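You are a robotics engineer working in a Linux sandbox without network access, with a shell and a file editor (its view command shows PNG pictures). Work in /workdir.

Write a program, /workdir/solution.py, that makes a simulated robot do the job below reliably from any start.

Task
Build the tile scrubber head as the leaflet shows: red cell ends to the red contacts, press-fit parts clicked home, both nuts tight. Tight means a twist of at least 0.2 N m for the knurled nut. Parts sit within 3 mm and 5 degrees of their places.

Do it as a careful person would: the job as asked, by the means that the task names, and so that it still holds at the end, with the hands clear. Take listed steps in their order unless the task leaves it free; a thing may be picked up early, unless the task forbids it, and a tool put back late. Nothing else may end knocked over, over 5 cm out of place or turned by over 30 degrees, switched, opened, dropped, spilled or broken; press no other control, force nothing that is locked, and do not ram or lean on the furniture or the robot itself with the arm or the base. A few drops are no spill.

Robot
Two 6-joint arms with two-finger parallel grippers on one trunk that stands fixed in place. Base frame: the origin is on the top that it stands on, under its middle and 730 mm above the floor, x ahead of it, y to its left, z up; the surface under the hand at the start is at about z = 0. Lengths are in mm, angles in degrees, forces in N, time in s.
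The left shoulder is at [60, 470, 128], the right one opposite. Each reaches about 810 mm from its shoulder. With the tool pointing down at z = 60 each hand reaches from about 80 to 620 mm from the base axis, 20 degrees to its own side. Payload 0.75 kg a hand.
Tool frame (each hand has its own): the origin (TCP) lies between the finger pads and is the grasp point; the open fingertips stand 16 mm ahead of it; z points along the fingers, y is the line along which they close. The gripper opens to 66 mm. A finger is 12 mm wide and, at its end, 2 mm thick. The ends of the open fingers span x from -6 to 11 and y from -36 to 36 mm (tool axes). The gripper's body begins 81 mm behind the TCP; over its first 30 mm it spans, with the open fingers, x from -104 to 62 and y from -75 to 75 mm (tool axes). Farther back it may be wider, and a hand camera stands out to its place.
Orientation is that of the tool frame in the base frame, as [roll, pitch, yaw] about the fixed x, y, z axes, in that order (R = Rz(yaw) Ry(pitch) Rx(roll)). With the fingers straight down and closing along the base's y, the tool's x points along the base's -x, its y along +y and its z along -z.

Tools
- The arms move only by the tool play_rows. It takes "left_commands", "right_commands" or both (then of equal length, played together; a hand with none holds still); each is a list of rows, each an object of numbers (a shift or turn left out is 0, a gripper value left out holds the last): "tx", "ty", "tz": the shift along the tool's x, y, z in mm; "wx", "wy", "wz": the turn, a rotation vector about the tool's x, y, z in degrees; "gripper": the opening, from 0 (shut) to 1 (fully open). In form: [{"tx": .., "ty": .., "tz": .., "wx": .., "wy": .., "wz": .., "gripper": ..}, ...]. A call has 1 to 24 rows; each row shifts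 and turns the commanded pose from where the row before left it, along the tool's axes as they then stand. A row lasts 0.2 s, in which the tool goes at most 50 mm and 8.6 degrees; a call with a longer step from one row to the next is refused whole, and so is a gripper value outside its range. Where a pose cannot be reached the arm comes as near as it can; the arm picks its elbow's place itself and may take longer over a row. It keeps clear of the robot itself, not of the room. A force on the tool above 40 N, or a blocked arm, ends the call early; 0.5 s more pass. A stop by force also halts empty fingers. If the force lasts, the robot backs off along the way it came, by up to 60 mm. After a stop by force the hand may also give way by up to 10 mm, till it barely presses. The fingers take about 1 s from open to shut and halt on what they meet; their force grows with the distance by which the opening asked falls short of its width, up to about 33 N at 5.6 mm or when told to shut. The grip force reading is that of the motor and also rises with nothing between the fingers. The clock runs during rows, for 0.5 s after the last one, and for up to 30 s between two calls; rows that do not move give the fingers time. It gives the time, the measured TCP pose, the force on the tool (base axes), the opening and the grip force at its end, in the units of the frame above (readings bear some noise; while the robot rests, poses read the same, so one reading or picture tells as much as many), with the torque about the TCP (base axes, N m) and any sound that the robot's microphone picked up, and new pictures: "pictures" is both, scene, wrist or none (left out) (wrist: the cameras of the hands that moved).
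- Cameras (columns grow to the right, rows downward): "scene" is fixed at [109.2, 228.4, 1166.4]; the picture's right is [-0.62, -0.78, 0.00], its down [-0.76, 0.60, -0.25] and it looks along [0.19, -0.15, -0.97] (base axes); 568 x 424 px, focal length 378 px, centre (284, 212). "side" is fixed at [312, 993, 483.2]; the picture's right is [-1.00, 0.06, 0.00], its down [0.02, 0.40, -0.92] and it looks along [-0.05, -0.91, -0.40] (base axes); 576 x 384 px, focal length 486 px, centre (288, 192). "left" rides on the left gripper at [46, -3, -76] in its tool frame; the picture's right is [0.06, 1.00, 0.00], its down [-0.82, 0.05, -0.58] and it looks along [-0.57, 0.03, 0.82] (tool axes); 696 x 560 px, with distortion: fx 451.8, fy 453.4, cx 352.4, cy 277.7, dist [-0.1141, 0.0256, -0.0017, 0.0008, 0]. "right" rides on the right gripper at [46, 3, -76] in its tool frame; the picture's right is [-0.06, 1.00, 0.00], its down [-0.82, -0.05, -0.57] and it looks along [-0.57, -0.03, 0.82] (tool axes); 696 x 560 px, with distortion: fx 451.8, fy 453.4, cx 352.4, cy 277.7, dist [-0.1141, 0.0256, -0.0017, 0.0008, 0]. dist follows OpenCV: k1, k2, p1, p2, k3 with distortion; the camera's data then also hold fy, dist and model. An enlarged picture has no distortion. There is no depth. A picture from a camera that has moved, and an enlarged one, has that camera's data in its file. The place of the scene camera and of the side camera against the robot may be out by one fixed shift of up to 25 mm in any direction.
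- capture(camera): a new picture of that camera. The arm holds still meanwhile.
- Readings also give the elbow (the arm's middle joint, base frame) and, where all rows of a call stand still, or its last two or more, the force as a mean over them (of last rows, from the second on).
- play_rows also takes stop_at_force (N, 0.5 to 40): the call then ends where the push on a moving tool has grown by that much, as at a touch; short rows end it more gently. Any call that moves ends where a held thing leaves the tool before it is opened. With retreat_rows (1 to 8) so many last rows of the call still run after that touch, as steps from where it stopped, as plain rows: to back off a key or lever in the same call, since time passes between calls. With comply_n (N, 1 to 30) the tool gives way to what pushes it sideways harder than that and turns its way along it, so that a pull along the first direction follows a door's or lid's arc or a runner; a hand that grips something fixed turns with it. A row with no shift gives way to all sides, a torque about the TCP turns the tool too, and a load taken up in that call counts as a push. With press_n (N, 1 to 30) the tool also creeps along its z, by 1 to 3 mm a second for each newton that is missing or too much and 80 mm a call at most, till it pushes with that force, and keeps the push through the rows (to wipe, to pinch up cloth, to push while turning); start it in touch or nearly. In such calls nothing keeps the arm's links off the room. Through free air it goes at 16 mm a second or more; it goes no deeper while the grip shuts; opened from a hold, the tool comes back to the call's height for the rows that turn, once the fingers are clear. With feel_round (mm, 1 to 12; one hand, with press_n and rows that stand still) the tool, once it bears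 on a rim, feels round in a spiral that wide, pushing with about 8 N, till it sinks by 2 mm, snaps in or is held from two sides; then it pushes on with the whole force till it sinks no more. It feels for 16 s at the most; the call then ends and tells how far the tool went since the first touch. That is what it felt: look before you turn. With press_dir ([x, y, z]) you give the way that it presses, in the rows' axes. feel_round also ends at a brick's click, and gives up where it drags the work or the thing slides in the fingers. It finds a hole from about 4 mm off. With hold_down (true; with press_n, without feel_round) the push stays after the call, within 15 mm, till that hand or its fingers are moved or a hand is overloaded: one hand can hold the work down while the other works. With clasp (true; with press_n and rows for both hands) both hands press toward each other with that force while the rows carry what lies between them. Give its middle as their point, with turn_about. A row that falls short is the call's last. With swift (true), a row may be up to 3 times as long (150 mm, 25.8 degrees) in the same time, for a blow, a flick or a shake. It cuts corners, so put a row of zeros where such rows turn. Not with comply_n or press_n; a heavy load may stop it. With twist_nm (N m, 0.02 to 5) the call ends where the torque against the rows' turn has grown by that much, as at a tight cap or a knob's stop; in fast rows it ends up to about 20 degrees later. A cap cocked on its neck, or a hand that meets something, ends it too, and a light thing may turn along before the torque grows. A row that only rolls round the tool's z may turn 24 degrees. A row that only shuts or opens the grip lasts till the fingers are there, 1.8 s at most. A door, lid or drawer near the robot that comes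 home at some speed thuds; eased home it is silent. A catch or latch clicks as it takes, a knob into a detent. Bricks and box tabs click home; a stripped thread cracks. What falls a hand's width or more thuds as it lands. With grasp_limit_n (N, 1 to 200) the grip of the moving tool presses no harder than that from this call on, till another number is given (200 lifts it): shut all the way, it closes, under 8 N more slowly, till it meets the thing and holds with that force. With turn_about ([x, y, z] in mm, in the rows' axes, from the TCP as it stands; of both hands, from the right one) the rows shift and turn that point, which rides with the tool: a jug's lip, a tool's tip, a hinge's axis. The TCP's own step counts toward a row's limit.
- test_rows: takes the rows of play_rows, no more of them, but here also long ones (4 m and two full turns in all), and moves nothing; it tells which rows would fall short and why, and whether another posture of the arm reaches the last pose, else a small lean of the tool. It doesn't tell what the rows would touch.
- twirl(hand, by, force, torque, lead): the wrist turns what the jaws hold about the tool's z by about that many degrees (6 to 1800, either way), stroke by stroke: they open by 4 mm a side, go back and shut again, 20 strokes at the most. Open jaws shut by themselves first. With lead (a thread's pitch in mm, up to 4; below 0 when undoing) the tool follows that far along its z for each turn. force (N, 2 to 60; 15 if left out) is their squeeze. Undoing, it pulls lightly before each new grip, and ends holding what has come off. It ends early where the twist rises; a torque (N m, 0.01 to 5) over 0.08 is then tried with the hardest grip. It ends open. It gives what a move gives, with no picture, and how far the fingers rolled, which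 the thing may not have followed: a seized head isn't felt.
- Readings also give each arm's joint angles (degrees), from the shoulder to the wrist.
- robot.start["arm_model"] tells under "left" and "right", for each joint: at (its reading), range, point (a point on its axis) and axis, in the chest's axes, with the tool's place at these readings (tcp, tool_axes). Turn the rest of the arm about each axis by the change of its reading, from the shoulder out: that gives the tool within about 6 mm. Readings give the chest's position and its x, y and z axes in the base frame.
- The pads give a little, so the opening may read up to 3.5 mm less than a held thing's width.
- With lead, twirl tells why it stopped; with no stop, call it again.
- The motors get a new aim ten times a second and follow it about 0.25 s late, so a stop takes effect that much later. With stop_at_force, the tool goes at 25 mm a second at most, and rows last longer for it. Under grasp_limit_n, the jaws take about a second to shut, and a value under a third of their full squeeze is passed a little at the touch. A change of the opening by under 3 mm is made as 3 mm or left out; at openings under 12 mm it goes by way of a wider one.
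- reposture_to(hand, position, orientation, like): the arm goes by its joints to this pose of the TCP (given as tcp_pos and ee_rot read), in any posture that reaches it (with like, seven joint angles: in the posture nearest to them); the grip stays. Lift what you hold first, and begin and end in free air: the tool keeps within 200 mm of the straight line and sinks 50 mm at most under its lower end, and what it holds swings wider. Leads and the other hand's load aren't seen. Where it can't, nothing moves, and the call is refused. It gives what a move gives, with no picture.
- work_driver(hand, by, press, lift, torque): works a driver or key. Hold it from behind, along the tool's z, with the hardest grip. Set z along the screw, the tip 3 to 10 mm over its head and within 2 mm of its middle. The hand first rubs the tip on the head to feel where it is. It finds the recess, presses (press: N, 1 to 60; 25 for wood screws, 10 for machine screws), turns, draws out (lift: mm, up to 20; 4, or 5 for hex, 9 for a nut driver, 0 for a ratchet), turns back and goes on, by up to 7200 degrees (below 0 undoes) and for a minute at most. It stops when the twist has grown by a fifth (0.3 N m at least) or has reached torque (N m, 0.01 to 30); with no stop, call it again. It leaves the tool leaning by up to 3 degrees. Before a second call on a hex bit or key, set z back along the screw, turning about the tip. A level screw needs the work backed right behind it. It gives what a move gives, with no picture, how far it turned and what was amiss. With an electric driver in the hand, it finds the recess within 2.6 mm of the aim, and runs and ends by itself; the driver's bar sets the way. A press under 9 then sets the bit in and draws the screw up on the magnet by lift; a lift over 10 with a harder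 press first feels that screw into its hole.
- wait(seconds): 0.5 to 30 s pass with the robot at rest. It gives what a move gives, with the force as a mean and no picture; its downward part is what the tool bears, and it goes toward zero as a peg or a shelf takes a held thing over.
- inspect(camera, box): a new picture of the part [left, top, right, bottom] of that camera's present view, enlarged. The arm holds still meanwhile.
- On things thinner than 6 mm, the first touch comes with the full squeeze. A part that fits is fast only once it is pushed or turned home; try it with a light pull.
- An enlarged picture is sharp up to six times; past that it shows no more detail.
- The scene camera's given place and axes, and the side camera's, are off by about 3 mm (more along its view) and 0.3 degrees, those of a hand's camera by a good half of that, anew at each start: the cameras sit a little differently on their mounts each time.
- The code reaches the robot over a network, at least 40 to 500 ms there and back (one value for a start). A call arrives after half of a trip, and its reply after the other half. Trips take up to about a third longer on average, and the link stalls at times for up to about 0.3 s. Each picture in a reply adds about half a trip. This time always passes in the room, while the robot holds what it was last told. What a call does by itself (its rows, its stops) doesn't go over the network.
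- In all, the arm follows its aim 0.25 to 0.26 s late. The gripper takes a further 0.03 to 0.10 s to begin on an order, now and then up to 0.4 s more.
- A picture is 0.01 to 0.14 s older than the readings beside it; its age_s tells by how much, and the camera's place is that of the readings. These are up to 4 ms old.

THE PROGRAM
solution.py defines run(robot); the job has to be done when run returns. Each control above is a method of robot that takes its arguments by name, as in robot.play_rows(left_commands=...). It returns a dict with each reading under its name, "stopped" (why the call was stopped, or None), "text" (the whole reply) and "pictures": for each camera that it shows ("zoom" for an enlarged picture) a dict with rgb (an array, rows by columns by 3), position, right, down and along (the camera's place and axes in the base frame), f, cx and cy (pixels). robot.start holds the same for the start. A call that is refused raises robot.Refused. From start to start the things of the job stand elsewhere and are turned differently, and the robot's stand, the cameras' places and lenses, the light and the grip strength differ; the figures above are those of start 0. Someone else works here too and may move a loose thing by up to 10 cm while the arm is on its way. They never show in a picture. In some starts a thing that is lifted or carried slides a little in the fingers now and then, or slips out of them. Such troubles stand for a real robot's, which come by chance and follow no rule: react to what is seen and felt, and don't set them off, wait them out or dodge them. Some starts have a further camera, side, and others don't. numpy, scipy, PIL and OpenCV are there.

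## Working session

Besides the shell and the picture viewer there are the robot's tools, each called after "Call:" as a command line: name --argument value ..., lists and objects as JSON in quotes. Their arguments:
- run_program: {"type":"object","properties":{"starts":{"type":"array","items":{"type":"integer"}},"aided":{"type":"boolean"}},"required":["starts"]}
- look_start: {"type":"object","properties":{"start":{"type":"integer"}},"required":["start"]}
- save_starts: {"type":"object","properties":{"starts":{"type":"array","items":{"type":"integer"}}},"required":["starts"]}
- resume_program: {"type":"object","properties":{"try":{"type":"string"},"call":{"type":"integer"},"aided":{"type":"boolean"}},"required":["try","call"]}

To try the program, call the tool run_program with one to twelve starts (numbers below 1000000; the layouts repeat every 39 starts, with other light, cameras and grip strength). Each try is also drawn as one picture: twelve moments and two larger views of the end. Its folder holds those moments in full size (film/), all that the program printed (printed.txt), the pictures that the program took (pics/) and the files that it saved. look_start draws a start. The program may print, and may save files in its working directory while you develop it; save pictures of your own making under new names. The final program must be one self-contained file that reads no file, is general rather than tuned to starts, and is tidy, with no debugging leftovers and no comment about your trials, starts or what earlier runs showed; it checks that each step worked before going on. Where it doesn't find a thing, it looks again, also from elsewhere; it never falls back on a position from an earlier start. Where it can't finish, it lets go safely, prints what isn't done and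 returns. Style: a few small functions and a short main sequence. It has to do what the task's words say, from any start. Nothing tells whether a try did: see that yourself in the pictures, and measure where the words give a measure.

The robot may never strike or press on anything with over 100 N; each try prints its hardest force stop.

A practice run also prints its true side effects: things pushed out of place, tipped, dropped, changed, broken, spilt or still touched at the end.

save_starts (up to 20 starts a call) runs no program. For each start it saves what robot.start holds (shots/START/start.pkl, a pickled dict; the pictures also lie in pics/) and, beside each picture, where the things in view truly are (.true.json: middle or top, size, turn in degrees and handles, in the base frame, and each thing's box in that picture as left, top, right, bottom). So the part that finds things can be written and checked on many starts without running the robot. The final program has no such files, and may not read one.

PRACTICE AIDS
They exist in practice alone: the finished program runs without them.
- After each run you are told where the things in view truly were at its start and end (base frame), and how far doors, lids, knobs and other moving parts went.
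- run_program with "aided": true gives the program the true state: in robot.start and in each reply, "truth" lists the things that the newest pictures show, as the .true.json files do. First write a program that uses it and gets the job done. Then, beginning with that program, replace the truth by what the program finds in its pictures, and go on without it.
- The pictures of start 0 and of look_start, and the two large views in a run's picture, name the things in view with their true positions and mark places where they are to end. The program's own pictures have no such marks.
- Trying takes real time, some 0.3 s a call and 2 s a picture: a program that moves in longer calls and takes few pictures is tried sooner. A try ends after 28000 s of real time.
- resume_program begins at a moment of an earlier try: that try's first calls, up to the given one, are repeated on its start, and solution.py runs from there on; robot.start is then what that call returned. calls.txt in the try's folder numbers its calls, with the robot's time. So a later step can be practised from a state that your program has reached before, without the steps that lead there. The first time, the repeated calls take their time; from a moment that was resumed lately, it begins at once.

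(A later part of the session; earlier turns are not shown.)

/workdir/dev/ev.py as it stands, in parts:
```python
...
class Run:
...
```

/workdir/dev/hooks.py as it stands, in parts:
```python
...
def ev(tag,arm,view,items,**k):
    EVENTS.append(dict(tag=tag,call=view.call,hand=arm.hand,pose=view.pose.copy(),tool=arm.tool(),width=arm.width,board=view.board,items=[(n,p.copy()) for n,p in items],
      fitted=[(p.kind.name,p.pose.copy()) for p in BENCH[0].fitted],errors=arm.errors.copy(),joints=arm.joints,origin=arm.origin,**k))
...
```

```bash
cd /workdir; cat src/h_bench.py
```

```text
# ---------------------------------------------------------------- the bench: what is where

def blocks(*boxes):
    shape = Shape()
    for corners in boxes:
        shape.solid(corners)
    return shape


BOARD = blocks(box((-160, 168.5), (-449, 449), (TABLE, 0)), *(box((k * 74, k * 85), (-103, 103), (0, 10)) for k in (-1, 1)),
               *(box((-58, 58), (k * 121, k * 131), (0, 10)) for k in (-1, 1)),
               *(box((-134, -110), (k * 60 - 34, k * 60 + 34), (0, 4.1)) for k in (-1, 1)))
FENCES = blocks(box((168, 360), (-280, 345), [TABLE]) + box((253, 360), (-280, 345), [133]) + box([360], (-280, 345), [320]),
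                box((175, 360), (335, 530), (TABLE, 12)), box((285, 360), (-700, 700), (TABLE, 900)),
                box((-520, 360), (-700, -603), (TABLE, 900)))
SURROUNDS = blocks(box((185, 330), (-700, 700), (TABLE, 0)), box((-400, 330), (-700, -598), (TABLE, 0)),
                   box((-400, 330), (602, 700), (TABLE - 1, TABLE)), box((171, 330), (-280, 320), (TABLE, 0)))
BOARD_POINTS = np.array(box(range(-150, 160, 20), range(-440, 450, 20), [0.0]))
KIN = [[PLATE], [RING], [DISC], [LOCK], [DRIVE], [CELL], [IDLER], [MODULE], [MOTOR], [NUT, FUSE, PINION]]  # alike in colour
OUTLOOKS = np.array([(0, 0, 0), (-100, 520, 0), (80, 500, 0), (90, 260, 0), (-150, 260, 0), (-200, 0, 0), (120, -20, 0), (-150, -260, 0),
                     (90, -260, 0), (80, -480, 0), (-100, -500, 0)], float)
STILL = np.zeros((6, 6))


def variance(shift, angle):
    return np.linalg.inv(firmness(shift, angle))


class Part:
    def __init__(self, kind, pose):
        self.kind, self.pose = kind, pose

    @property
    def middle(self):
        return apply(self.pose, self.kind.middle)


def pieces(parts):
    return [(part.kind.rough, part.pose) for part in parts]


def realigned(view, pose, shift):
    """The pose, swung about the camera till it has moved by that many pixels."""
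    eye, swing = view.pose[:3, 3], turn(np.degrees(view.pose[:3, :3] @ [-shift[1], shift[0], 0] / view.focal[0]))
    return frame(eye + swing @ (pose[:3, 3] - eye), swing @ pose[:3, :3])


def enlarged(robot, scene, points, fineness=1.4):
    """One picture of the part of the scene around these points, pieced together from enlargements."""
    zoom = min(6.0, fineness / scene.scale_at(points.mean(axis=0)))
    pixels = np.clip(scene.pixels(points), 0, scene.size - 1)
    low, high, tile = np.floor(pixels.min(axis=0)), pixels.max(axis=0) + 1, np.floor(scene.size / zoom)
    canvas = np.zeros((*np.ceil((high - low) * zoom).astype(int)[::-1], 3), np.uint8)
    centre = (scene.centre + 0.5 - low) * zoom
    for cell in np.unique((pixels - low) // (tile - 2), axis=0):
        corner = np.minimum(low + cell * (tile - 2), scene.size - tile)
        piece = robot.inspect(camera="scene", box=[*map(int, corner), *map(int, corner + tile)])["pictures"]["zoom"]
        k = zoom * scene.focal[0] / piece["f"]
        shift = centre - k * np.array([piece["cx"], piece["cy"]]) + 0.5 * (k - 1)
        cv2.warpAffine(piece["rgb"], np.c_[k * np.eye(2), shift], canvas.shape[1::-1], canvas, borderMode=cv2.BORDER_TRANSPARENT)
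    return dict(rgb=canvas, f=zoom * scene.focal[0], cx=centre[0], cy=centre[1])


def rough_housing(scene):
    """The housing's place in the base frame, from the teal of its rim."""
    points = np.array(box(range(200, 600, 20), range(-400, 400, 20), [-TABLE]))
    scene.board = scene.tone_at(points)
    spots = scene.on_plane(np.argwhere(scene.likeness(["teal"]) > 0)[:, ::-1], RIM - TABLE - 10)
    for _ in range(2):
        near = (np.abs(points[:, None, :2] - spots[:, :2]) < (85, 132)).all(axis=2)
        best = points[near.sum(axis=1).argmax()]
        points = best + box(range(-40, 41, 4), range(-40, 41, 4), [0])
    inside = spots[(np.abs(spots[:, :2] - best[:2]) < (100, 150)).all(axis=1)]
    return frame((*np.percentile(inside[:, :2], (3, 97), axis=0).mean(axis=0), -TABLE))


def identify(view, kinds, wanted, floor, known):
    """Those of the wanted parts (kinds alike in colour) that a view shows."""
    spots = []
    for kind in kinds:
        on_table = lambda point: -310 < point[0] < 200 and abs(point[1]) < 600
        for fit in locate(view, kind, floor, on_table, 10 * UP, known, len(wanted) + 3) if kind in wanted else []:
            middle = apply(fit.pose, kind.middle)
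            spot = next((spot for place, spot in spots if norm(place[:2] - middle[:2]) < 1.2 * min(kind.radius, 45)), None)
            if spot is None:
                spots.append((middle, {kind: fit}))
            else:
                spot.setdefault(kind, fit)
    merits = np.array([[spot[kind].merit + spot[kind].score if kind in spot else 0 for _, spot in spots] for kind in wanted])
    pairs = zip(*linear_sum_assignment(np.maximum(merits, 0.6), maximize=True))
    return [Part(wanted[row], spots[column][1][wanted[row]].pose) for row, column in pairs if merits[row, column] > 0.6]


class Bench:
    """The arms, the housing with what is fitted to it, and the loose parts."""

    def __init__(self, robot):
        self.robot, self.arms = robot, [Arm(robot, hand) for hand in SIDE]
        self.loose, self.fitted, self.phantoms, self.seats, self.tones, self.busy = [], [], [], [], {}, None
        self.origin = self.scene_pose = None

    def assembly(self):
        return Group([(HOUSING, np.eye(4)), *pieces(self.fitted)])

    def floor(self, parts=()):
        """What a loose part can lie on."""
        return Terrain([(BOARD, np.eye(4)), *self.assembly().pieces, *pieces(parts)])

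    def grounds(self, without=None):
        """For each arm, all that it has to clear."""
        common = Terrain([(FENCES, np.eye(4))], self.floor([part for part in self.loose if part is not without]))
        grounds = {}
        for arm in self.arms:
            at = shoulder(arm.hand)[:2]
            robot = Shape().turned([(42, 0, 0), (42, 900, 0)]).turned([(100, 0, 0), (100, 22, 0), (70, 22, 0), (70, 175, 0)], at)
            robot.solid(box((-200, 100), (arm.side * 110, arm.side * 700), (0, 600)))
            grounds[arm] = Ground(Terrain([(robot, frame(-self.origin))], common))
        return grounds

    def use(self, arm):
        """Parks the other arm, or both."""
        if self.busy not in (None, arm):
            self.busy.travel(self.grounds()[self.busy].roomy, PARK, look=False)
        self.busy = arm

    # -- the scene camera

    def scene_view(self):
        """The whole bench, enlarged, with the arms parked."""
        self.use(None)
        picture = self.robot.capture(camera="scene")["pictures"]["scene"]
        if self.scene_pose is None:
            self.scene_pose = inv(rough_housing(View(picture))) @ camera_pose(picture)
        area = np.array(box(range(-310, 211, 20), range(-600, 601, 20), [5.0]))
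        view = View(enlarged(self.robot, View(picture, self.scene_pose), area), self.scene_pose)
        if self.origin is None:
            self.find_housing(view, camera_pose(picture))
        view.board = self.tones.setdefault("scene", view.tone_at(BOARD_POINTS))
        return view

    def find_housing(self, view, camera):
        starts = [frame(view.on_plane(view.pixels(np.zeros(3)) + shift, 0)[0]) for _, shift in best_shifts(view, HOUSING, np.eye(4), 60, 3, 3)]
        fit = max((refine(view, HOUSING, start, start, firmness(25, (0.3, 0.3, 3)), (6, 4, 3, 2, 2, 2)) for start in starts), key=lambda f: f.score)
        if fit.score < 0.35:
            self.scene_pose = None
            raise Setback("the housing is not to be seen")
        self.scene_pose = view.pose = inv(fit.pose) @ view.pose
        self.origin = np.r_[(camera @ inv(view.pose))[:2, 3], -TABLE]
        for arm in self.arms:
            arm.origin = self.origin
        redness = [[view.tones[tuple(view.pixels(np.array([x, y + end * 35.2, DECK + 16])).round().astype(int)[::-1])][1]
                    for end in (-1, 1)] for x, y in CRADLES]
        self.seats = leaflet_steps([(-1, 1)[np.argmax(ends)] for ends in redness])

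    def survey(self):
        """Finds anew all loose parts, but for those in the housing."""
        view = self.scene_view()
        self.loose = [part for part in self.loose if (np.abs(part.middle[:2]) < (70, 117)).all()]
        self.spot_parts(view, KIN, pieces(self.phantoms) + [(HOUSING, np.eye(4))])

    def missing(self, kinds):
        have = collections.Counter(part.kind for part in self.loose + self.fitted)
        return list((collections.Counter(seat.kind for seat in self.seats if seat.kind in kinds) - have).elements())

    def spot_parts(self, view, groups, ignored=()):
        """Adds those missing parts of these groups that the view shows outside the ignored shapes."""
        stand = Shape().turned([(125, 0, 0), (125, 70, 0)])
        stands = [(stand, frame(shoulder(hand) * (1, 1, 0) - self.origin)) for hand in SIDE]
        for kinds in filter(self.missing, groups):
            floor = self.floor([part for part in self.loose if part.kind is PLATE])
            tray = PLATE.rough if "grey" in kinds[0].colours else BUSHES
            taken = [(tray if part.kind is PLATE else part.kind.rough, part.pose) for part in self.loose + self.fitted]
            for part in identify(view, kinds, self.missing(kinds), floor, [*stands, *taken, *ignored, (SURROUNDS, np.eye(4))]):
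                flat = resting(part.kind, part.pose, floor)
                if flat is None:
                    part.pose = grounded(view, part.kind, part.pose[None], floor)[0]
                else:
                    flat, level = posed(part.kind, part.middle, flat[None, :3, :3]), apply(flat, part.kind.corners)[:, 2].min()
                    part.pose = grounded(view, part.kind, flat, level=level)[0]
                self.loose.append(part)

    # -- the hands' cameras

    def hand_view(self, arm):
        view = View(arm.picture(), arm.tool() @ arm.mount, arm.fingers(), self.tones.get(arm.hand))
        if arm.load:
            view.screens.append((arm.load.kind.rough, arm.tool() @ arm.hold, 2.5))
        return view

    def register(self, arm, view):
        """Learns where the arm truly is from the assembly in its picture."""
        assembly, place = self.assembly(), np.eye(4)
        stiffness = np.linalg.inv(arm.doubt(place))
        fit = refine(view, assembly, place, place, stiffness, (10, 6, 4, 3, 2))
        for reach in (24, 72):
            if fit.score < 0.55:
                starts = [realigned(view, place, shift) for _, shift in best_shifts(view, assembly, place, reach, 4, 3)]
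                fits = [refine(view, assembly, start, place, stiffness, (16, 12, 8, 8, 5, 3, 2)) for start in starts]
                fit = max([fit, *fits], key=lambda fit: fit.score)
        if fit.score > 0.4:
            before = arm.tool()
            arm.learn(fit, place, STILL)
            view.move(arm.tool() @ inv(before))
        return fit.score > 0.4

    def overlook(self, point):
        """The view of a hand's camera from well above a point."""
        options = []
        for arm, ground in self.grounds().items():
            heading = math.degrees(math.atan2(*(point + self.origin - shoulder(arm.hand))[1::-1]))
            cameras = [frame(point, rz(heading) @ ry(180 - tilt) @ rz(90)) @ frame(-280 * UP) for tilt in range(-10, 50, 5)]
            tools = np.array(cameras) @ inv(arm.mount)
            costs = posture_costs(arm, tools) + 5 * tools[:, 2, :3] @ arm.mount[:3, 2] + 99 * (arm.margin(ground.roomy, tools, OPEN) < 25)
            options.append((costs.min() + (arm is not self.busy), arm, ground, tools[costs.argmin()]))
        _, arm, ground, tool = min(options, key=lambda option: option[0])
        self.use(arm)
        arm.travel(ground.roomy, arm.solve(tool), OPEN)
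        return self.hand_view(arm)

    def find(self, kind):
        """Sees to it that a loose part of this kind is known, if need be by looking all over the bench."""
        group = [kinds for kinds in KIN if kind in kinds]
        for point in [None, *OUTLOOKS]:
            if any(part.kind is kind for part in self.loose):
                return
            if point is None:
                self.survey()
            else:
                self.spot_parts(self.overlook(point), group, [(HOUSING, np.eye(4))] * bool(point.any()))
        if not any(part.kind is kind for part in self.loose):
            raise Setback("the part is nowhere to be seen")

    def calibrate(self, arm):
        """Shows the housing to a hand's camera from several sides."""
        self.use(arm)
        ground, seen = self.grounds()[arm], 0
        for x, y, tilt, lean, spin in ((-50, 70, 15, 0, 0), (-10, 60, 15, 20, 70), (-50, 40, 15, -20, -70), (-70, 90, 10, 0, 20)):
            point = np.array([x, -arm.side * y, 170])
            heading = math.degrees(math.atan2(*(point + self.origin - shoulder(arm.hand))[1::-1]))
            arm.travel(ground.roomy, arm.solve(frame(point, rz(heading) @ rx(lean) @ ry(180 - tilt) @ rz(spin))), OPEN)
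            view = self.hand_view(arm)
            if self.register(arm, view):
                self.tones.setdefault(arm.hand, view.tone_at(BOARD_POINTS))
                seen += 1
            if seen == 3:
                return
        if not seen:
            raise Setback(f"the {arm.hand} hand does not see the housing")

    def sight(self, arm, part, thorough):
        """Measures a loose part anew with a hand's camera; False if it is not there."""
        kind, view = part.kind, self.hand_view(arm)
        others = [other for other in self.loose if other is not part]
        floor, like = self.floor([other for other in others if other.kind is PLATE]), view.likeness(kind.colours)
        if thorough:
            fit = recognise(view, kind, like, part.middle, floor)
        else:
            fit = search(view, kind, like, part.pose[None], 4.0, firmness(2.5, 2.5))
        if thorough and fit.merit < 0.6:
            known = pieces([other for other in others + self.fitted if set(other.kind.colours) & set(kind.colours)])
            near = lambda point: norm(point - part.middle) < 130
            fit = max([fit, *locate(view, kind, floor, near, part.middle, known)], key=lambda fit: fit.merit)
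        if fit.merit < 0.4:
            return False
        flat, part.pose = resting(kind, fit.pose, floor), fit.pose
        if flat is not None:
            spread = variance((10, 10, 0.4), (0.3, 0.3, 10))
            fit = refine(view, kind.shape, fit.pose, flat, np.linalg.inv(arm.doubt(flat) + spread), (3, 2))
            part.pose = arm.learn(fit, flat, spread)
        return True
```

```bash
cd /workdir; cat src/i_work.py src/z_main.py dev/hooks.py dev/ev.py dev/build.py
```

```text
# ---------------------------------------------------------------- handling the parts

def matched(kind, pose, like):
    """The same placing of a part, spun about its axis till it is most like another pose."""
    local = pose[:3, :3].T @ like[:3, :3]
    spin = math.degrees(math.atan2(local[1, 0] - local[0, 1], local[0, 0] + local[1, 1]))
    return pose @ frame(rotation=rz(180 * round(spin / 180) if kind.boxy else spin))


def turned_spread(rotation, shift, angle):
    """Information matrix for standard deviations that are given along turned axes."""
    axes = np.kron(np.eye(2), rotation[:3, :3])
    return axes @ firmness(shift, angle) @ axes.T


def standing_off(arm, tool, ground):
    """A pose from which the hand's camera overlooks the place of a grip."""
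    tools = np.array([shifted(tool, up * UP - back * tool[:3, 2]) for up, back in ((25, 45), (50, 15), (10, 45), (42, 0), (30, 0))])
    costs = posture_costs(arm, tools).clip(0, 50) + np.arange(len(tools)) + 60 * (headroom(ground.roomy, tools, BODY_POINTS) < 6)
    return tools[costs.argmin()]


def approach(bench, part, route):
    """Brings a hand over a loose part and measures it; gives the arm, the grip's pose and its width."""
    cost, arm, tool, width = route.pick(part.pose)
    for loyalty in (1, 2, 4, 8):
        if not np.isfinite(cost):
            raise Setback("no hand can take the part where it lies")
        bench.use(arm)
        ground = bench.grounds()[arm]
        arm.travel(ground.roomy, arm.solve(standing_off(arm, tool, ground)), OPEN)
        if not bench.sight(arm, part, thorough=True):
            bench.phantoms = [*bench.phantoms[-1:], part]
            bench.loose.remove(part)
            raise Setback("the part is not where it was seen")
        last, (cost, arm, tool, width) = (arm, tool), route.pick(part.pose, (arm, tool), loyalty)
        if arm is last[0] and norm(gap(last[1], tool)) < 45 and np.isfinite(cost):
            return arm, tool, width
    raise Setback("the part is not seen the same way twice")


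def pick(bench, part, route):
    """Takes a loose part; gives the arm that holds it."""
    arm, tool, width = approach(bench, part, route)
    terrain, before = route.grounds[arm].roomy, part.pose
    rise = np.clip(apply(before, part.kind.corners)[:, 2].max() + 3 - apply(tool, (PAD, 0, TIP))[2], 9, 24)
    arm.travel(terrain, arm.solve(shifted(tool, rise * UP)), min(width + 22, OPEN))
    if not bench.sight(arm, part, thorough=False):
        raise Setback("the part has moved")
    tool = matched(part.kind, part.pose, before) @ inv(before) @ tool
    room = [headroom(terrain, tool, FINGER_POINTS, width + more) for more in (10, 22)]
    if room[1] < min(room[0] - 1, 2):
        arm.set_fingers(width + 10)
    arm.settle(shifted(tool, rise * UP), (3.5, 3.5, 20))
    arm.follow(arm.line(tool, 8))
    arm.settle(tool, (2.2, 2.2, 1.7))
    arm.set_fingers(0)
    if not width - 4.5 < arm.width < width + 7:
        raise Setback("the fingers missed the part")
    hold = inv(arm.tool()) @ part.pose
    arm.load, arm.hold = part, shifted(hold, (0, (inv(tool) @ part.pose)[1, 3] - hold[1, 3], 0))
    bench.loose.remove(part)
    arm.follow(arm.line(shifted(arm.tool(), 22 * UP), 8), free=False, look=True)
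    check_hold(arm, bench.hand_view(arm), 1.5)
    return arm


def check_hold(arm, view, doubt, screens=()):
    """Measures how the part sits in the fingers; doubt is about how far (mm) it may have slid."""
    kind, tool = arm.load.kind, arm.tool()
    view.screens = arm.fingers() + list(screens)
    pose, stiffness = tool @ arm.hold, turned_spread(tool, (doubt, 0.4 * doubt, doubt), (doubt, 3 * doubt, 1.5 * doubt))
    fit = polish(view, kind, pose, stiffness)
    if fit.score < 0.5:
        pivot = tool @ frame((PAD, 0, TIP - 6))
        swung = np.array([pivot @ frame(rotation=ry(angle)) @ inv(pivot) @ pose for angle in range(-48, 49, 6)])
        wider = search(view, kind, view.likeness(kind.colours), swung, 8.0, turned_spread(tool, (3, 1, 3), (2, 6, 4)), 5)
        fit = max(fit, wider, key=lambda fit: fit.evidence)
    if fit.score > 0.3:
        arm.hold = inv(tool) @ matched(kind, fit.pose, pose)
    return fit


def set_down(bench, arm, placing, ground):
    """Stands the part on the table."""
    part = arm.load
    arm.travel(ground.roomy, arm.solve(shifted(placing, 12 * UP) @ inv(arm.hold)))
    check_hold(arm, bench.hand_view(arm), 0.7)
    arm.follow(arm.line(shifted(placing, -2 * UP) @ inv(arm.hold), 3), push=3, free=False)
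    part.pose = placing
    bench.loose.append(part)
    arm.let_go(arm.width + 14, 20)


def measure(bench, arm, placing):
    """How high the part in the hand is over its placing in the assembly, from a fresh picture."""
    view, middle = bench.hand_view(arm), arm.load.kind.middle
    bench.register(arm, view)
    check_hold(arm, view, 0.7, [(bench.assembly(), np.eye(4), -0.3)])
    return apply(arm.tool() @ arm.hold - placing, middle)[2]


def line_up(bench, arm, mouth, ground):
    """Holds the part so that a dip of the arm brings it into the mouth of its seat; gives its height over the mouth."""
    kind = arm.load.kind
    foot, within = frame(kind.middle * (kind is CELL)), 0.8 if kind is PINION else 1.2
    arm.travel(ground.roomy, arm.raised(arm.solve(mouth @ inv(arm.hold)), 12))
    for attempt in range(8):
        height = measure(bench, arm, mouth)
        landing = arm.tool(arm.raised(arm.joints, -height)) @ arm.hold
        miss = gap(landing @ foot, matched(kind, mouth, landing) @ foot)
        if norm(miss[:2]) + 0.4 * kind.radius * math.radians(norm(miss[3:])) < within + 0.15 * attempt and -1.5 < height < 14:
            return height
        hover = arm.tool(arm.raised(arm.solve(mouth @ inv(arm.hold)), 5))
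        arm.stroke(hover, (arm.hold @ foot)[:3, 3], min(1.3, 40 / kind.radius), look=True)
    raise Setback("the part does not come to rest over its seat")


def wiggle(arm, goal, push):
    """Leads the tool round a small circle about a nearby pose while it pushes down."""
    circuit = [shifted(goal, 1.2 * np.array([math.cos(angle), math.sin(angle), 0])) for angle in np.arange(9) * math.pi / 3]
    arm.follow(arm.solve(np.array([*circuit, goal])), push=push, free=False, look=True)


def enter(bench, arm, seat, placing, ground):
    """Brings the part in the hand into the mouth of its seat; gives its height over the seat."""
    mouth, way = shifted(placing, seat.depth * UP), min(seat.depth, 4 if seat.kind is NUT else 8)
    for _ in range(3):
        arm.dip(line_up(bench, arm, mouth, ground) + way, 2)
        height = measure(bench, arm, mouth)
        if height > -3:
            wiggle(arm, shifted(mouth, -way * UP) @ inv(arm.hold), 2)
            height = measure(bench, arm, mouth)
        if height < -3:
            return height + seat.depth
        arm.let_go(None, 12)
    raise Setback("the part does not go into its seat")


def press_home(bench, arm, seat, placing, height):
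    """Slides the part down its seat and, if it is a press fit, pushes till it clicks."""
    arm.sounds = ""
    if height > 3:
        arm.follow(arm.line(shifted(placing, -UP) @ inv(arm.hold), 4), push=4, free=False, look=True)
        height = measure(bench, arm, placing)
    if height > 2 + 2 * seat.clicks:
        wiggle(arm, placing @ inv(arm.hold), 8)
        height = measure(bench, arm, placing)
    for push in (9, 15, 21, 27) * seat.clicks:
        if "snap" not in arm.sounds:
            arm.dip(1, push)
            height = measure(bench, arm, placing)
    if height > 3:
        raise Setback("the part does not go home")


def seated_pose(bench, arm, seat, pose):
    """The fit of a part that the hand has left at its seat."""
    view = bench.hand_view(arm)
    bench.register(arm, view)
    view.screens.append((bench.assembly(), np.eye(4), -0.3))
    return polish(view, seat.kind, pose, firmness((0.3, 0.3, 2), (2, 2, 5)))


def insert(bench, arm, seat, placing, ground):
    """Brings the part in the hand to its seat, lets go and checks that it stays there."""
    part = arm.load
    press_home(bench, arm, seat, placing, enter(bench, arm, seat, placing, ground))
    part.pose = arm.tool() @ arm.hold
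    arm.let_go(arm.width + 7, 25)
    fit = seated_pose(bench, arm, seat, part.pose)
    miss = gap(matched(seat.kind, placing, fit.pose), fit.pose)
    if fit.score > 0.4 and (miss[2] > 3 or norm(miss[3:]) > 4.5):
        part.pose = fit.pose
        bench.loose.append(part)
        raise Setback("the part did not stay in its seat")
    part.pose = matched(seat.kind, placing, fit.pose)
    bench.fitted.append(part)


def over_stud(arm, seat):
    """The most upright joint angles, rolled all the way back, at which the tool's axis runs through the tightened nut."""
    middle = apply(seat.pose, (0, 0, 11))
    heading = math.degrees(math.atan2(*(middle + arm.origin - shoulder(arm.hand))[1::-1]))
    joints = arm.solve(np.array([frame(middle, rz(heading) @ ry(180 - tilt)) @ frame((5 - TIP) * UP) for tilt in range(20)]))
    return np.r_[joints[np.argmax(joints[:, 2] > 35), :5], -150 * arm.side]


def run_down(bench, arm, seat, height):
    """Turns a nut that is this high over its seat, stroke by stroke, till the twist rises."""
    for _ in range(10):
        sink = min(height, 1.7)
        stopped, height = arm.roll(300, 24, 0, sink, grasp_limit_n=12, twist_nm=0.15), height - sink
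        arm.roll(-150 - arm.side * arm.aim[5], 24, 36, look=True, grasp_limit_n=200)
        if seated_pose(bench, arm, seat, shifted(seat.pose, height * UP)).pose[2, 3] < seat.pose[2, 3] + 1.5 and stopped:
            return


def tighten(arm):
    return arm.roll(66, 3, 0, twist_nm=0.33)


def screw_down(bench, arm, seat, placing, ground):
    """Sets the nut in the hand on its stud, runs it down and tightens it."""
    part = arm.load
    enter(bench, arm, seat, placing, ground)
    arm.dip(2, 3)
    height = measure(bench, arm, placing)
    arm.let_go(36, 12)
    joints = over_stud(arm, seat)
    arm.travel(ground.roomy, arm.raised(joints, height + 14))
    bench.register(arm, bench.hand_view(arm))
    start = arm.tool(arm.raised(over_stud(arm, seat), height))
    arm.stroke(start)
    arm.settle(start, (1, 1, 2))
    run_down(bench, arm, seat, height)
    tighten(arm)
    arm.let_go(36, 25)
    part.pose = seated_pose(bench, arm, seat, placing).pose
    arm.follow(arm.line(shifted(arm.tool(), 40 * UP), 20), free=False)
    arm.reposture(arm.joints)
    bench.fitted.append(part)


def free_spot(bench):
    """A place on the table, before the board, with the most room round it."""
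    spots = np.array(box([-212], range(-120, 121, 30), [TABLE]))
    crowd = [sum(norm(part.middle - spot) < part.kind.radius + 90 for part in bench.loose) + abs(abs(spot[1]) - 60) / 1e3 for spot in spots]
    return spots[np.argmin(crowd)]


def fit_part(bench, seat):
    """Brings a part of the seat's kind to that seat."""
    arm = next((arm for arm in bench.arms if arm.load), None)
    if not arm:
        bench.find(seat.kind)
    part = arm.load if arm else min((part for part in bench.loose if part.kind is seat.kind), key=lambda part: norm(part.middle - seat.pose[:3, 3]))
    route = Route(seat, bench.grounds(part), free_spot(bench))
    for _ in range(5):
        arm = arm if arm and arm.load else pick(bench, part, route)
        placing, final = route.place(arm)
        if final:
            return (screw_down if seat.kind is NUT else insert)(bench, arm, seat, placing, route.grounds[arm])
        set_down(bench, arm, placing, route.grounds[arm])
    raise Setback("the part could not be turned the right way up")
# ---------------------------------------------------------------- the job

def recover(bench):
    """After a setback, lifts the busy hand clear and, unless it still holds its part, looks the bench over anew."""
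    arm = bench.busy
    if arm:
        arm.let_go(None if arm.load and arm.width > 2.5 else max(arm.width + 8, 30), 45)
        arm.reposture(arm.joints)
    if not (arm and arm.load):
        bench.survey()


def persist(bench, step, *details, tries=4):
    """Does a step, and after a setback tries it again."""
    for attempt in range(tries):
        try:
            if attempt:
                recover(bench)
            return step(*details)
        except Setback as setback:
            trouble = setback
    raise trouble


def run(robot):
    bench = Bench(robot)
    try:
        for arm in bench.arms:
            arm.reposture(PARK)
        persist(bench, bench.survey)
        for arm in bench.arms:
            persist(bench, bench.calibrate, arm)
        for seat in bench.seats:
            persist(bench, fit_part, bench, seat)
    except Setback as setback:
        print(f"Stopped: {setback}. Not fitted:", ", ".join(seat.kind.name for seat in bench.seats[len(bench.fitted):]) or "all parts")
    bench.use(None)

# ======== development hooks
import pickle,time,traceback
np.set_printoptions(precision=1,suppress=True,linewidth=200)
WALL=[];CALLS=[];EVENTS=[];LINES=[];NOW=[0.0];BENCH=[None]
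def say(*a): LINES.append('%4d %6.1f '%(len(CALLS),NOW[0])+' '.join(str(x) for x in a))
class Rec:
    def __init__(s,r): s.r=r;s.start=r.start;s.Refused=r.Refused
    def __getattr__(s,name):
        def call(**k):
            r=getattr(s.r,name)(**k);NOW[0]=r.get('time',NOW[0]);WALL.append(time.time())
            rec={a:b for a,b in r.items() if a!='pictures'};rec['pictures']={c:{a:b for a,b in p.items() if a!='rgb'} for c,p in (r.get('pictures') or {}).items()}
            CALLS.append((name,k,rec))
            if r.get('stopped'): say('STOPPED',r['stopped'])
            if 'out of reach' in r['text']: say('REACH')
            if r.get('heard'): say('HEARD',r['heard'])
            return r
        return call
def wrap(owner,name,after=None,before=None):
    f=owner[name] if isinstance(owner,dict) else getattr(owner,name)
    def g(*a,**k):
        c=before(*a,**k) if before else None
        try: r=f(*a,**k)
        except Setback as e:
            if not getattr(e,'said',0): say('SETBACK in',name,e);e.said=1
            raise
        if after: after(r,c,*a,**k)
        return r
    if isinstance(owner,dict): owner[name]=g
    else: setattr(owner,name,g)
G=globals();LASTFIT=[None];LASTVIEW=[None]
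def ev(tag,arm,view,items,**k):
    EVENTS.append(dict(tag=tag,call=view.call,hand=arm.hand,pose=view.pose.copy(),tool=arm.tool(),width=arm.width,board=view.board,items=[(n,p.copy()) for n,p in items],
      fitted=[(p.kind.name,p.pose.copy()) for p in BENCH[0].fitted],errors=arm.errors.copy(),joints=arm.joints,origin=arm.origin,**k))
def _hv(v,c,b,a): v.call=len(CALLS);LASTVIEW[0]=v
wrap(Bench,'hand_view',_hv)
wrap(Arm,'learn',lambda r,c,a,fit,*x:LASTFIT.__setitem__(0,fit))
def _reg(r,c,b,a,v): say('  register',r,'s%.2f'%LASTFIT[0].score if r else '',gap(c,a.tool()));ev('register',a,v,[],ok=r,prior=c)
wrap(Bench,'register',_reg,lambda b,a,v:a.tool())
FITS=[]
for n in ('search','recognise'): wrap(G,n,lambda r,c,*a,**k:FITS.append(r))
def _sight(r,c,b,a,p,thorough):
    f=max(FITS[-1:],key=lambda f:f.merit);say('  sight',p.kind.name,r,'T' if thorough else '','m%.2f s%.2f'%(f.merit,f.score),'tilt %.0f'%tilt_of(p.pose),p.middle,'moved',p.middle-apply(c[0],p.kind.middle),'arm',gap(c[1],a.tool()))
    ev('sight',a,LASTVIEW[0],[(p.kind.name,p.pose)],ok=r,prior=c[0],thorough=thorough,loose=[(q.kind.name,q.pose.copy()) for q in b.loose if q is not p]);FITS.clear()
wrap(Bench,'sight',_sight,lambda b,a,p,thorough:(p.pose.copy(),a.tool()))
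def _hold(f,c,a,v,*x):
    P=a.tool()@a.hold;say('  hold s%.2f'%f.score,'slid',gap(c,a.hold),'at',P[:3,3],'ax',P[:2,2]*57.3,'F',np.array(a.reply.get(a.hand+'_contact_force')),'w%.1f'%a.width)
    ev('hold',a,v,[(a.load.kind.name,P)],prior=a.tool()@c,score=f.score)
wrap(G,'check_hold',_hold,lambda a,*x:a.hold.copy())
wrap(G,'approach',lambda r,c,b,p,route:say(' grip',r[0].hand,'w%.0f tooltilt %.0f'%(r[2],180-tilt_of(r[1])),'q',r[0].solve(r[1]).round()))
wrap(Route,'place',lambda r,c,route,a:say(' place','SEAT' if r[1] else 'STAGE tilt %.0f'%tilt_of(r[0]),'tooltilt %.0f'%(180-tilt_of(r[0]@inv(a.hold))),'q',a.solve(r[0]@inv(a.hold)).round()))
wrap(Arm,'stroke',lambda r,c,a,goal,point=(0,0,TIP),*x,**k:say('  stroke from',c,'to',apply(a.tool()-goal,point),gap(goal,a.tool())[3:]),lambda a,goal,point=(0,0,TIP),*x,**k:apply(a.tool()-goal,point))
wrap(Arm,'dip',lambda r,c,a,depth,push,*x:say('  dip %.1f push %d'%(depth,push),'went',a.tool()[:3,3]-c),lambda a,*x:a.tool()[:3,3])
wrap(Arm,'let_go',lambda r,c,a,o,rise:say('  let go',o,'w%.1f'%a.width))
wrap(Arm,'roll',lambda r,c,a,angle,*x,**k:say('  roll %.0f'%angle,x,k,'J6 %.1f aim %.1f'%(a.joints[5],a.aim[5]),'tip',apply(a.tool(),(0,0,TIP)),'w%.1f'%a.width,'M',a.reply.get(a.hand+'_moment'),'F',a.reply.get(a.hand+'_contact_force'),a.reply.get(a.hand+'_finger_force')))
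wrap(G,'wiggle',lambda r,c,*x:say('  wiggle'))
wrap(G,'line_up',lambda r,c,*x:say(' lined up h %.1f'%r))
wrap(Arm,'set_fingers',lambda r,c,a,o:say('  fingers %.0f -> %.1f'%(o,a.width),'tip',apply(a.tool(),(PAD,0,TIP))))
def _seated(f,c,b,a,seat,*x): say('  SEATED s%.2f'%f.score,gap(seat.pose,matched(seat.kind,f.pose,seat.pose)));ev('seated',a,LASTVIEW[0],[(seat.kind.name,f.pose)],seat=seat.pose)
wrap(G,'seated_pose',_seated)
wrap(G,'fit_part',None,lambda b,seat:say('PART',seat.kind.name,seat.pose[:3,3],'cpu %.0f'%time.process_time()))
wrap(Bench,'survey',lambda r,c,b:say('survey origin',b.origin,'missing',[k.name for g in KIN for k in b.missing(g)]))
for n in ('pick','set_down','recover','enter','press_home','insert','screw_down'): wrap(G,n)
def _init(r,c,b,robot): BENCH[0]=b
wrap(Bench,'__init__',_init)
_persist=persist;START=[None]
def persist(bench,step,*d,**k):
    if step is fit_part and PLAN.get(START[0]) is not None and [s is d[1] for s in bench.seats].index(True) not in PLAN[START[0]]: return
    if step is fit_part and KEEP_GOING:
        try: return _persist(bench,step,*d,tries=TRIES)
        except Setback as e:
            say('GAVE UP',e)
            for a in bench.arms:
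                if a.load: raise
            return recover(bench)
    return _persist(bench,step,*d,**k)
_run=run
def run(robot):
    key=np.r_[robot.start['left_tcp_pos'],robot.start['right_tcp_pos'],robot.start['pictures']['scene']['position']]
    START[0]=next((s for s,k in KEYS.items() if norm(key-k)<.3),None)
    try: _run(Rec(robot))
    except Exception: say(traceback.format_exc());print(traceback.format_exc()[-600:])
    finally:
        say('END cpu %.0f wall %.0f'%(time.process_time(),WALL[-1]-WALL[0]),[a.lags.round(2).tolist() for a in BENCH[0].arms]);open('trace.txt','w').write('\n'.join(LINES)+'\n')
        pickle.dump(dict(wall=WALL,calls=CALLS,events=EVENTS,truth=robot.start.get('truth'),mounts={a.hand:a.mount for a in BENCH[0].arms}),open('log.pkl','wb'))
exec(open('/workdir/dev/lib.py').read())
import json
KINDS={k.name:k for g in KIN for k in g}
class Run:
    def __init__(s,name):
        s.dir='/workdir/runs/%s_start%s'%tuple(name.split(':'));L=pickle.load(open(s.dir+'/log.pkl','rb'));s.__dict__.update(L)
    def pic(s,call,cam):
        p=dict(s.calls[call-1][2]['pictures'][cam]);k=sum(cam in c[2]['pictures'] for c in s.calls[:call-1])
        f=sorted((int(f.split('/')[-1].split('_')[0]),f) for f in glob.glob('%s/pics/*_%s.png'%(s.dir,cam)) if '/000_' not in f)[k][1];p['rgb']=cv2.imread(f)[:,:,::-1].copy();return p
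    def view(s,e):
        scr=[(sh,e['tool']@frame((0,k*e['width']/2,0)),1.2) for sh,k in zip(FINGERS,(-1,1))]
        v=View(s.pic(e['call'],e['hand']),e['tool']@s.mounts[e['hand']] if e['tag']!='sight' else e['pose'],scr,e['board']);return v
    def assembly(s,e): return Group([(HOUSING,np.eye(4))]+[(KINDS[n].rough,p) for n,p in e['fitted']])
    def true_origin(s):
        c=[t for t in s.truth if t['name']=='battery cell'][0]['centre'];return np.array([round((c[0]+123-45)/50)*50+45,round((c[1]-60-5)/50)*50+5,17.])
    def true(s,e,name,near):
        T=[t for t in s.calls[e['call']-1][2].get('truth',[]) if t['name']==name]
        if not T: return None
        t=dict(min(T,key=lambda t:norm(np.array(t['centre'])-s.true_origin()-near)));t['at']=np.array(t['centre'])-s.true_origin();return t
def crop(v,im,point,half,k):
    x,y=(v.pixels(point)*k).astype(int);h=int(half*k);im=np.pad(im,((2000,2000),(2000,2000),(0,0)));x,y=np.clip([x,y],-1000,2400)+2000
    return im[y-h:y+h,x-h:x+h].copy()
def show(specs,cols=4,size=400,tags=('sight','hold','seated'),full=False):
    ims=[]
    for spec in specs:
        name,calls=spec.rsplit(':',1);R=Run(name)
        for c in map(int,calls.split(',')):
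            E=[e for e in R.events if e['call']==c and e['tag'] in tags] or [e for e in R.events if e['call']==c]
            e=E[-1];v=R.view(e);items=[(KINDS[n].shape,p) for n,p in e['items']]
            im=draw(v,items+([(R.assembly(e),np.eye(4),(0,255,0))] if e['tag']!='sight' and full else []),k=2)
            if items and not full:
                K=KINDS[e['items'][0][0]];m=apply(items[0][1],K.middle);im=crop(v,im,m,min(280,1.7*K.radius*v.scale_at(m)),2)
            im=cv2.resize(im,(size,size if not full else size*560//696),interpolation=cv2.INTER_AREA);cv2.putText(im,'%s:%d %s'%(name,c,e['tag']),(4,14),0,.5,(255,255,255));ims.append(im)
    sheet(ims,cols)
if __name__=='__main__':
    a=[x for x in sys.argv[1:] if x!='full'];show(a,*((3,620) if 'full' in sys.argv else (5,360)),full='full' in sys.argv)
"""build.py [final] | build.py "{start:[seat indices]}" [extra.py]"""
import glob,sys,pickle,numpy as np
parts=[open(f).read().strip('\n') for f in sorted(glob.glob('/workdir/src/[a-z]_*.py'))]
s='\n\n\n'.join(parts)+'\n'
if sys.argv[1]!='final':
    keys={}
    for f in glob.glob('/workdir/shots/*/start.pkl'):
        r=pickle.load(open(f,'rb'));keys[int(f.split('/')[-2])]=[float(x) for x in np.r_[r['left_tcp_pos'],r['right_tcp_pos'],r['pictures']['scene']['position']]]
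    plan=eval(sys.argv[1])
    s+='\nKEYS=%r\nPLAN=%r\nKEEP_GOING=%r;TRIES=2\n'%({k:v for k,v in keys.items() if k in plan},plan,bool(plan))+open('/workdir/dev/hooks.py').read()
    for f in sys.argv[2:]: s+='\n'+open(f).read()
compile(s,'solution.py','exec');open('/workdir/solution.py','w').write(s);print(len(s.splitlines()),'lines')
```

```bash
cd /workdir; cat dev/lib.py dev/tsurvey.py dev/fitlib.py; ls runs | tr '\n' ' '; python3 - <<'E' 2>&1 | cut -c1-260 | head -40
__name__='x'
exec(open('dev/ev.py').read())
R=Run('012:0')
for t in R.truth: print(t)
E
```

```text
import glob,pickle,sys,time
for f in sorted(glob.glob('/workdir/src/[a-y]_*.py')): exec(compile(open(f).read(),f,'exec'))
np.set_printoptions(precision=2,suppress=True,linewidth=200)
def rpose(r,h): return frame(r[h+'_tcp_pos'],Rotation.from_euler('xyz',r[h+'_ee_rot'],degrees=True).as_matrix())
def draw(view,items,k=1,gamma=.65,im=None):
    if im is None: im=(255*(view.rgb[:,:,::-1]/255.)**gamma).astype(np.uint8); im=cv2.resize(im,None,fx=k,fy=k,interpolation=cv2.INTER_CUBIC)
    for it in items:
        shape,pose=it[:2];col=it[2] if len(it)>2 else (255,0,255)
        _,e=view.visible_edges(shape,pose)
        for p in view.pixels(apply(pose,e[:,:3])): cv2.circle(im,tuple(((p+.5)*k*16-8).astype(int)),14,col,-1,cv2.LINE_AA,4)
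    return im
def sheet(ims,cols,name='/workdir/tmp/a.png',size=None):
    if size is None: size=ims[0].shape[1::-1]
    ims=[cv2.resize(i,size,interpolation=cv2.INTER_AREA) for i in ims]
    while len(ims)%cols: ims.append(ims[0]*0)
    cv2.imwrite(name,np.vstack([np.hstack(ims[i:i+cols]) for i in range(0,len(ims),cols)]))
exec(open('/workdir/dev/lib.py').read())
class Stub:
    def __init__(s,L): s.start=L['start'];s.L=L
    def capture(s,camera): return s.L['park']
def enlarged(robot,scene,points): return robot.L['mosaic']
def bench_of(s):
    L=pickle.load(open(f'/workdir/runs/010_start{s}/log.pkl','rb'))
    b=Bench(Stub(L));b.survey();return b,L
if __name__=='__main__':
  for s in map(int,sys.argv[1:]):
    t=time.time();b,L=bench_of(s);print('start',s,'origin',b.origin,'%.1fs'%(time.time()-t),'missing',[k.name for g in KIN for k in b.missing(g)],[x.pose[2,:3] @ [0,1,0] for x in b.seats[3:5]])
    tr=L['start']['truth'];D=[]
    for T in tr:
        c=[p for p in b.loose if p.kind.name.split()[-1] in T['name'] and p.kind.name.split()[0] in T['name']]
        if not c: print('  none for',T['name']);continue
        p=min(c,key=lambda p:norm(p.middle+b.origin-T['centre']));D.append((T,p,p.middle+b.origin-T['centre']))
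    m=np.median([d for *_,d in D],axis=0);print('  shift',m)
    for T,p,d in D:
        tl=tilt_of(p.pose)-(90 if p.kind is CELL else 0)
        if norm(d-m*[1,1,0])>4 or abs(tl-T['tilt'])>4: print('  ',T['name'],d-m*[1,1,0],'tilt %.0f true %.0f'%(tl,T['tilt']),p.middle)
    pickle.dump([(p.kind.name,p.pose) for p in b.loose]+[b.origin],open(f'/workdir/tmp/survey{s}.pkl','wb'))
exec(open('/workdir/dev/lib.py').read())
def finger_shape(sign):
    sh=Shape()
    def sec(z,x0,x1,t): return [[x,sign*y,z] for x in (x0,x1) for y in (0,t)]
    sh.solid(sec(15.2,-2.6,8.2,1.2)+sec(-42,-21,21,21)).solid(sec(-42,-21,21,21)+sec(-45,-22,27,23)+sec(-52,-24,29,24)+sec(-76,-20,20,24))
    return sh
FING=[finger_shape(-1),finger_shape(1)]
def wrist_view(r,h,pic=None):
    pic=pic or r['pictures'][h];T=rpose(r,h);w=r[h+'_gripper_width']
    return View(pic,screens=[(f,T@frame([0,s*w/2,0]),1.2) for f,s in zip(FING,(-1,1))])
def realign(view,pose,shift):
    # turn about the eye so that the pose moves by this pixel shift
    eye=view.pose[:3,3];c=view.pose[:3,:3]
    R=turn(np.degrees(c@np.array([-shift[1],shift[0],0])/view.focal[0]))
    return frame(eye+R@(pose[:3,3]-eye),R@pose[:3,:3])
def fit_params(build,P,free,obs,rounds=(4,3,2,2),sig=3.0):
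    """obs: list of dict(view,pose,prior,stiff). joint fit of params."""
    for reach in rounds:
        sh=build(P);n=len(free);H=np.eye(n)/sig**2;g=np.zeros(n)
        alt=[build({**P,k:P[k]+.002}) for k in free];sc=[]
        for o in obs:
            v=o['view'];f=refine(v,sh,o['pose'],o['prior'],o['stiff'],(reach,reach));o['pose']=f.pose;o['score']=f.score;sc.append(f.score)
            idx,e=v.visible_edges(sh,o['pose'])
            if len(e)<12: continue
            pts,px,nr=v.trace(e,o['pose']);off,st=v.match(px,nr,reach+1);A=v.pull(pts,nr,o['pose'][:3,3]);eye=apply(inv(o['pose']),v.pose[:3,3])
            n0=len(sh.candidates(eye));B=[]
            for a in alt:
                c=a.candidates(eye)
                B.append(((v.pixels(apply(o['pose'],c[idx,:3]))-px)*nr).sum(1)/.002 if len(c)==n0 else np.zeros(len(idx)))
            B=np.array(B).T;w=e[:,6]*st/(1+(off/(.6*reach))**2)**2
            Haa=(A.T*w)@A+o['stiff'];Hab=(A.T*w)@B;ga=(A.T*w)@off-o['stiff']@gap(o['prior'],o['pose'])
            H+=(B.T*w)@B-Hab.T@np.linalg.solve(Haa,Hab);g+=(B.T*w)@off-Hab.T@np.linalg.solve(Haa,ga)
        d=np.linalg.solve(H,g)
        for k,x in zip(free,d): P[k]+=float(np.clip(x*1.2,-2,2))
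        print('reach',reach,'score %.3f'%np.mean(sc),'max step %.2f'%np.abs(d).max())
    print({k:round(P[k],2) for k in P})
    return P
002_start1 003_start2 004_start0 005_start0 005_start1 005_start2 006_start0 006_start1 006_start2 006_start3 006_start4 006_start7 006_start9 007_start0 007_start18 007_start8 007_start9 008_start0 008_start9 009_start0 009_start9 010_start0 010_start1 010_start2 010_start3 010_start4 010_start5 010_start6 010_start7 010_start8 010_start9 011_start0 011_start1 011_start2 011_start3 011_start5 011_start8 011_start9 012_start0 012_start1 012_start13 012_start2 012_start3 012_start6 012_start7 012_start8 012_start9 {'name': 'sole plate', 'centre': [266.0, 377.0, 29.0], 'size': [240.0, 146.0, 23.0], 'yaw': 83.0, 'tilt': 0, 'foot_top_z': [17.0, 40.0]}
{'name': 'idler gear', 'centre': [455.0, 340.0, 25.0], 'size': [35.0, 35.0, 15.0], 'yaw': -90.0, 'tilt': 0, 'foot_top_z': [17.0, 32.0]}
{'name': 'drive gear', 'centre': [458.0, 180.0, 42.0], 'size': [47.0, 47.0, 50.0], 'yaw': -90.0, 'tilt': 0, 'foot_top_z': [17.0, 67.0]}
{'name': 'driving disc', 'centre': [325.0, -210.0, 25.0], 'size': [109.0, 109.0, 16.0], 'yaw': -90.0, 'tilt': 0, 'foot_top_z': [17.0, 33.0]}
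{'name': 'brush ring', 'centre': [475.0, -210.0, 32.0], 'size': [109.0, 109.0, 29.0], 'yaw': -90.0, 'tilt': 0, 'foot_top_z': [17.0, 46.0]}
{'name': 'idler gear', 'centre': [533.0, 254.0, 25.0], 'size': [35.0, 35.0, 15.0], 'yaw': 176.0, 'tilt': 0, 'foot_top_z': [17.0, 32.0]}
{'name': 'drive gear', 'centre': [458.0, 263.0, 42.0], 'size': [47.0, 47.0, 50.0], 'yaw': -90.0, 'tilt': 0, 'foot_top_z': [17.0, 67.0]}
{'name': 'driving disc', 'centre': [231.0, -373.0, 24.0], 'size': [109.0, 109.0, 16.0], 'yaw': -7.0, 'tilt': 18, 'foot_top_z': [-2.0, 50.0]}
{'name': 'brush ring', 'centre': [513.0, -366.0, 32.0], 'size': [109.0, 109.0, 29.0], 'yaw': 145.0, 'tilt': 0, 'foot_top_z': [17.0, 46.0]}
{'name': 'motor', 'centre': [531.0, 352.0, 31.0], 'size': [28.0, 28.0, 45.0], 'yaw': -170.0, 'tilt': 90, 'foot_top_z': [14.0, 47.0]}
{'name': 'pinion', 'centre': [507.0, 436.0, 25.0], 'size': [17.0, 17.0, 16.0], 'yaw': -136.0, 'tilt': 0, 'foot_top_z': [17.0, 33.0]}
{'name': 'control module', 'centre': [536.0, 1.0, 30.0], 'size': [34.0, 22.0, 26.0], 'yaw': 92.0, 'tilt': 0, 'foot_top_z': [17.0, 43.0]}
{'name': 'fuse', 'centre': [506.0, 177.0, 24.0], 'size': [20.0, 14.0, 26.0], 'yaw': -62.0, 'tilt': 90, 'foot_top_z': [17.0, 31.0]}
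{'name': 'battery cell', 'centre': [272.0, 65.0, 30.0], 'size': [65.0, 18.0, 18.0], 'yaw': -90.0, 'tilt': 5, 'foot_top_z': [20.0, 40.0]}
{'name': 'knurled nut', 'centre': [393.0, 439.0, 24.0], 'size': [26.0, 26.0, 14.0], 'yaw': 100.0, 'tilt': 0, 'foot_top_z': [17.0, 31.0]}
{'name': 'brush lock', 'centre': [376.0, 193.0, 25.0], 'size': [52.0, 52.0, 16.0], 'yaw': -137.0, 'tilt': 0, 'foot_top_z': [17.0, 33.0]}
```

View /workdir/start0/pics/000_scene.png

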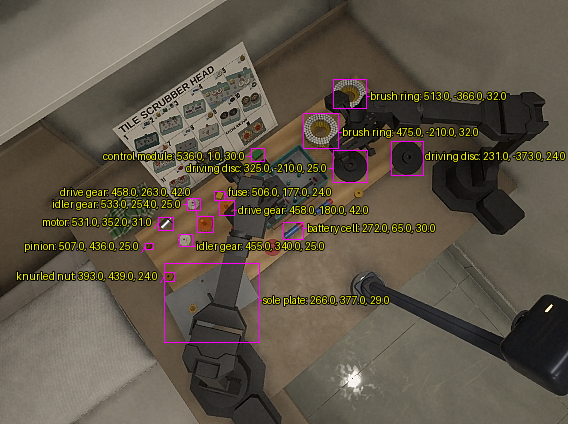

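```bash
cd /workdir; ls tmp | tr '\n' ' ' | cut -c1-1500; echo; grep -h "fingers 0" -B8 runs/012_start*/trace.txt runs/011_start*/trace.txt | grep -E "grip |fingers 0" | awk '/grip/{w=$5} /fingers 0/{print w, $6}' | sort | awk '{a[$1]=a[$1]" "$2} END{for(k in a) print k, a[k]}' | cut -c1-200; grep -h -B2 -A2 HEARD runs/012_start*/trace.txt | grep -E "dip|HEARD|hold" | cut -c1-170 | head -40
```

```text
a.png a.py all.pkl b.png board.py bt.py c.png colours.pkl crop.py d2.py dbg.py dbg2.py drift.py err.pkl f0.txt f3.txt fing.py fing2.py gfit.py hp.pkl hp2.pkl ikdata.pkl ikdata.py ikfit.py ikfit2.py ikpre.pkl ikres.py j1.py j2.py j3.py jd.py k.py lags.npy layouts.pkl m0.png m9.png mont.py mot.py o1.txt o2.txt refit.py refit2.py reg.py rows.pkl s0.png s2.png s4.png s7.png scale.py scale2.py src_011 stiff.py stub.py survey0.pkl survey1.pkl survey2.pkl survey3.pkl survey4.pkl survey5.pkl survey6.pkl survey7.pkl survey8.pkl survey9.pkl tau.pkl tau.py zs.py 

w39  38.8
w20  18.8 18.9 18.9 18.9 18.9 19.2 20.8
w11  0.0 0.0 11.0 11.1 11.5 12.0
w12  10.8 10.9 10.9 11.0
w22  22.4
w13  15.1
w14  0.0 12.7 12.8 12.8
w34  32.8 32.8 32.9
w16  14.5 14.8 33.2
w35  33.2 33.9 34.1
w26  24.0 24.1 24.1 24.2 24.2 24.3 24.3 24.3 24.5 24.6
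w18  16.5 16.5 16.6
w28  26.4 26.6 26.6 26.7
  89  231.2   hold s0.66 slid [ 0.2  0.1 -0.4 -0.  -0.1 -0.1] at [-43.6  86.9  48.1] ax [  0.1 -57.3] F [ 0.7 -1.2  7.1] w16.5
  90  233.8 HEARD snap
  90  233.8   hold s0.64 slid [ 0.2 -0.1  0.3  0.   0.6  0.1] at [-42.7  86.6  42.3] ax [ -0.4 -57.3] F [ 9.6 16.4  9.9] w16.5
 110  298.1 HEARD pop
  80  220.8   hold s0.75 slid [ 0.  -0.  -0.1 -0.1 -0.   0. ] at [44.  78.3 30.4] ax [-0.5  0.5] F [ 8.2 -7.6 21.1] w12.8
  81  222.2 HEARD snap
  81  222.2   dip 1.0 push 27 went [ 0.   0.2 -3.8]
 112  303.2   hold s0.75 slid [-0.  -0.   0.1 -0.2 -0.  -0.1] at [ 43.9 -54.8  30.3] ax [-0.3  0.7] F [ -6.9 -10.4   9.9] w32.8
 113  304.6 HEARD snap
 113  304.6   dip 1.0 push 21 went [-0.3 -0.3 -3.6]
  58  177.3   hold s0.77 slid [ 0.  -0.  -0.   0.1  0.  -0.1] at [43.8 77.  29.9] ax [-0.1  0.3] F [-3.1  1.9 18.6] w12.8
  59  179.1 HEARD snap
  59  179.1   dip 1.0 push 27 went [ 0.3  0.5 -3.7]
  70  207.3   hold s0.69 slid [ 0.1  0.   0.2  0.  -0.2 -0. ] at [-43.6  87.6  45.7] ax [  0.1 -57.3] F [-7.6 11.1  5.3] w16.6
  71  209.5 HEARD snap
  71  209.5   hold s0.64 slid [-0.2 -0.  -0.1  0.   0.4 -0.1] at [-43.1  87.3  40.1] ax [  0.1 -57.3] F [ 2.3 -3.4 14.1] w16.6
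```

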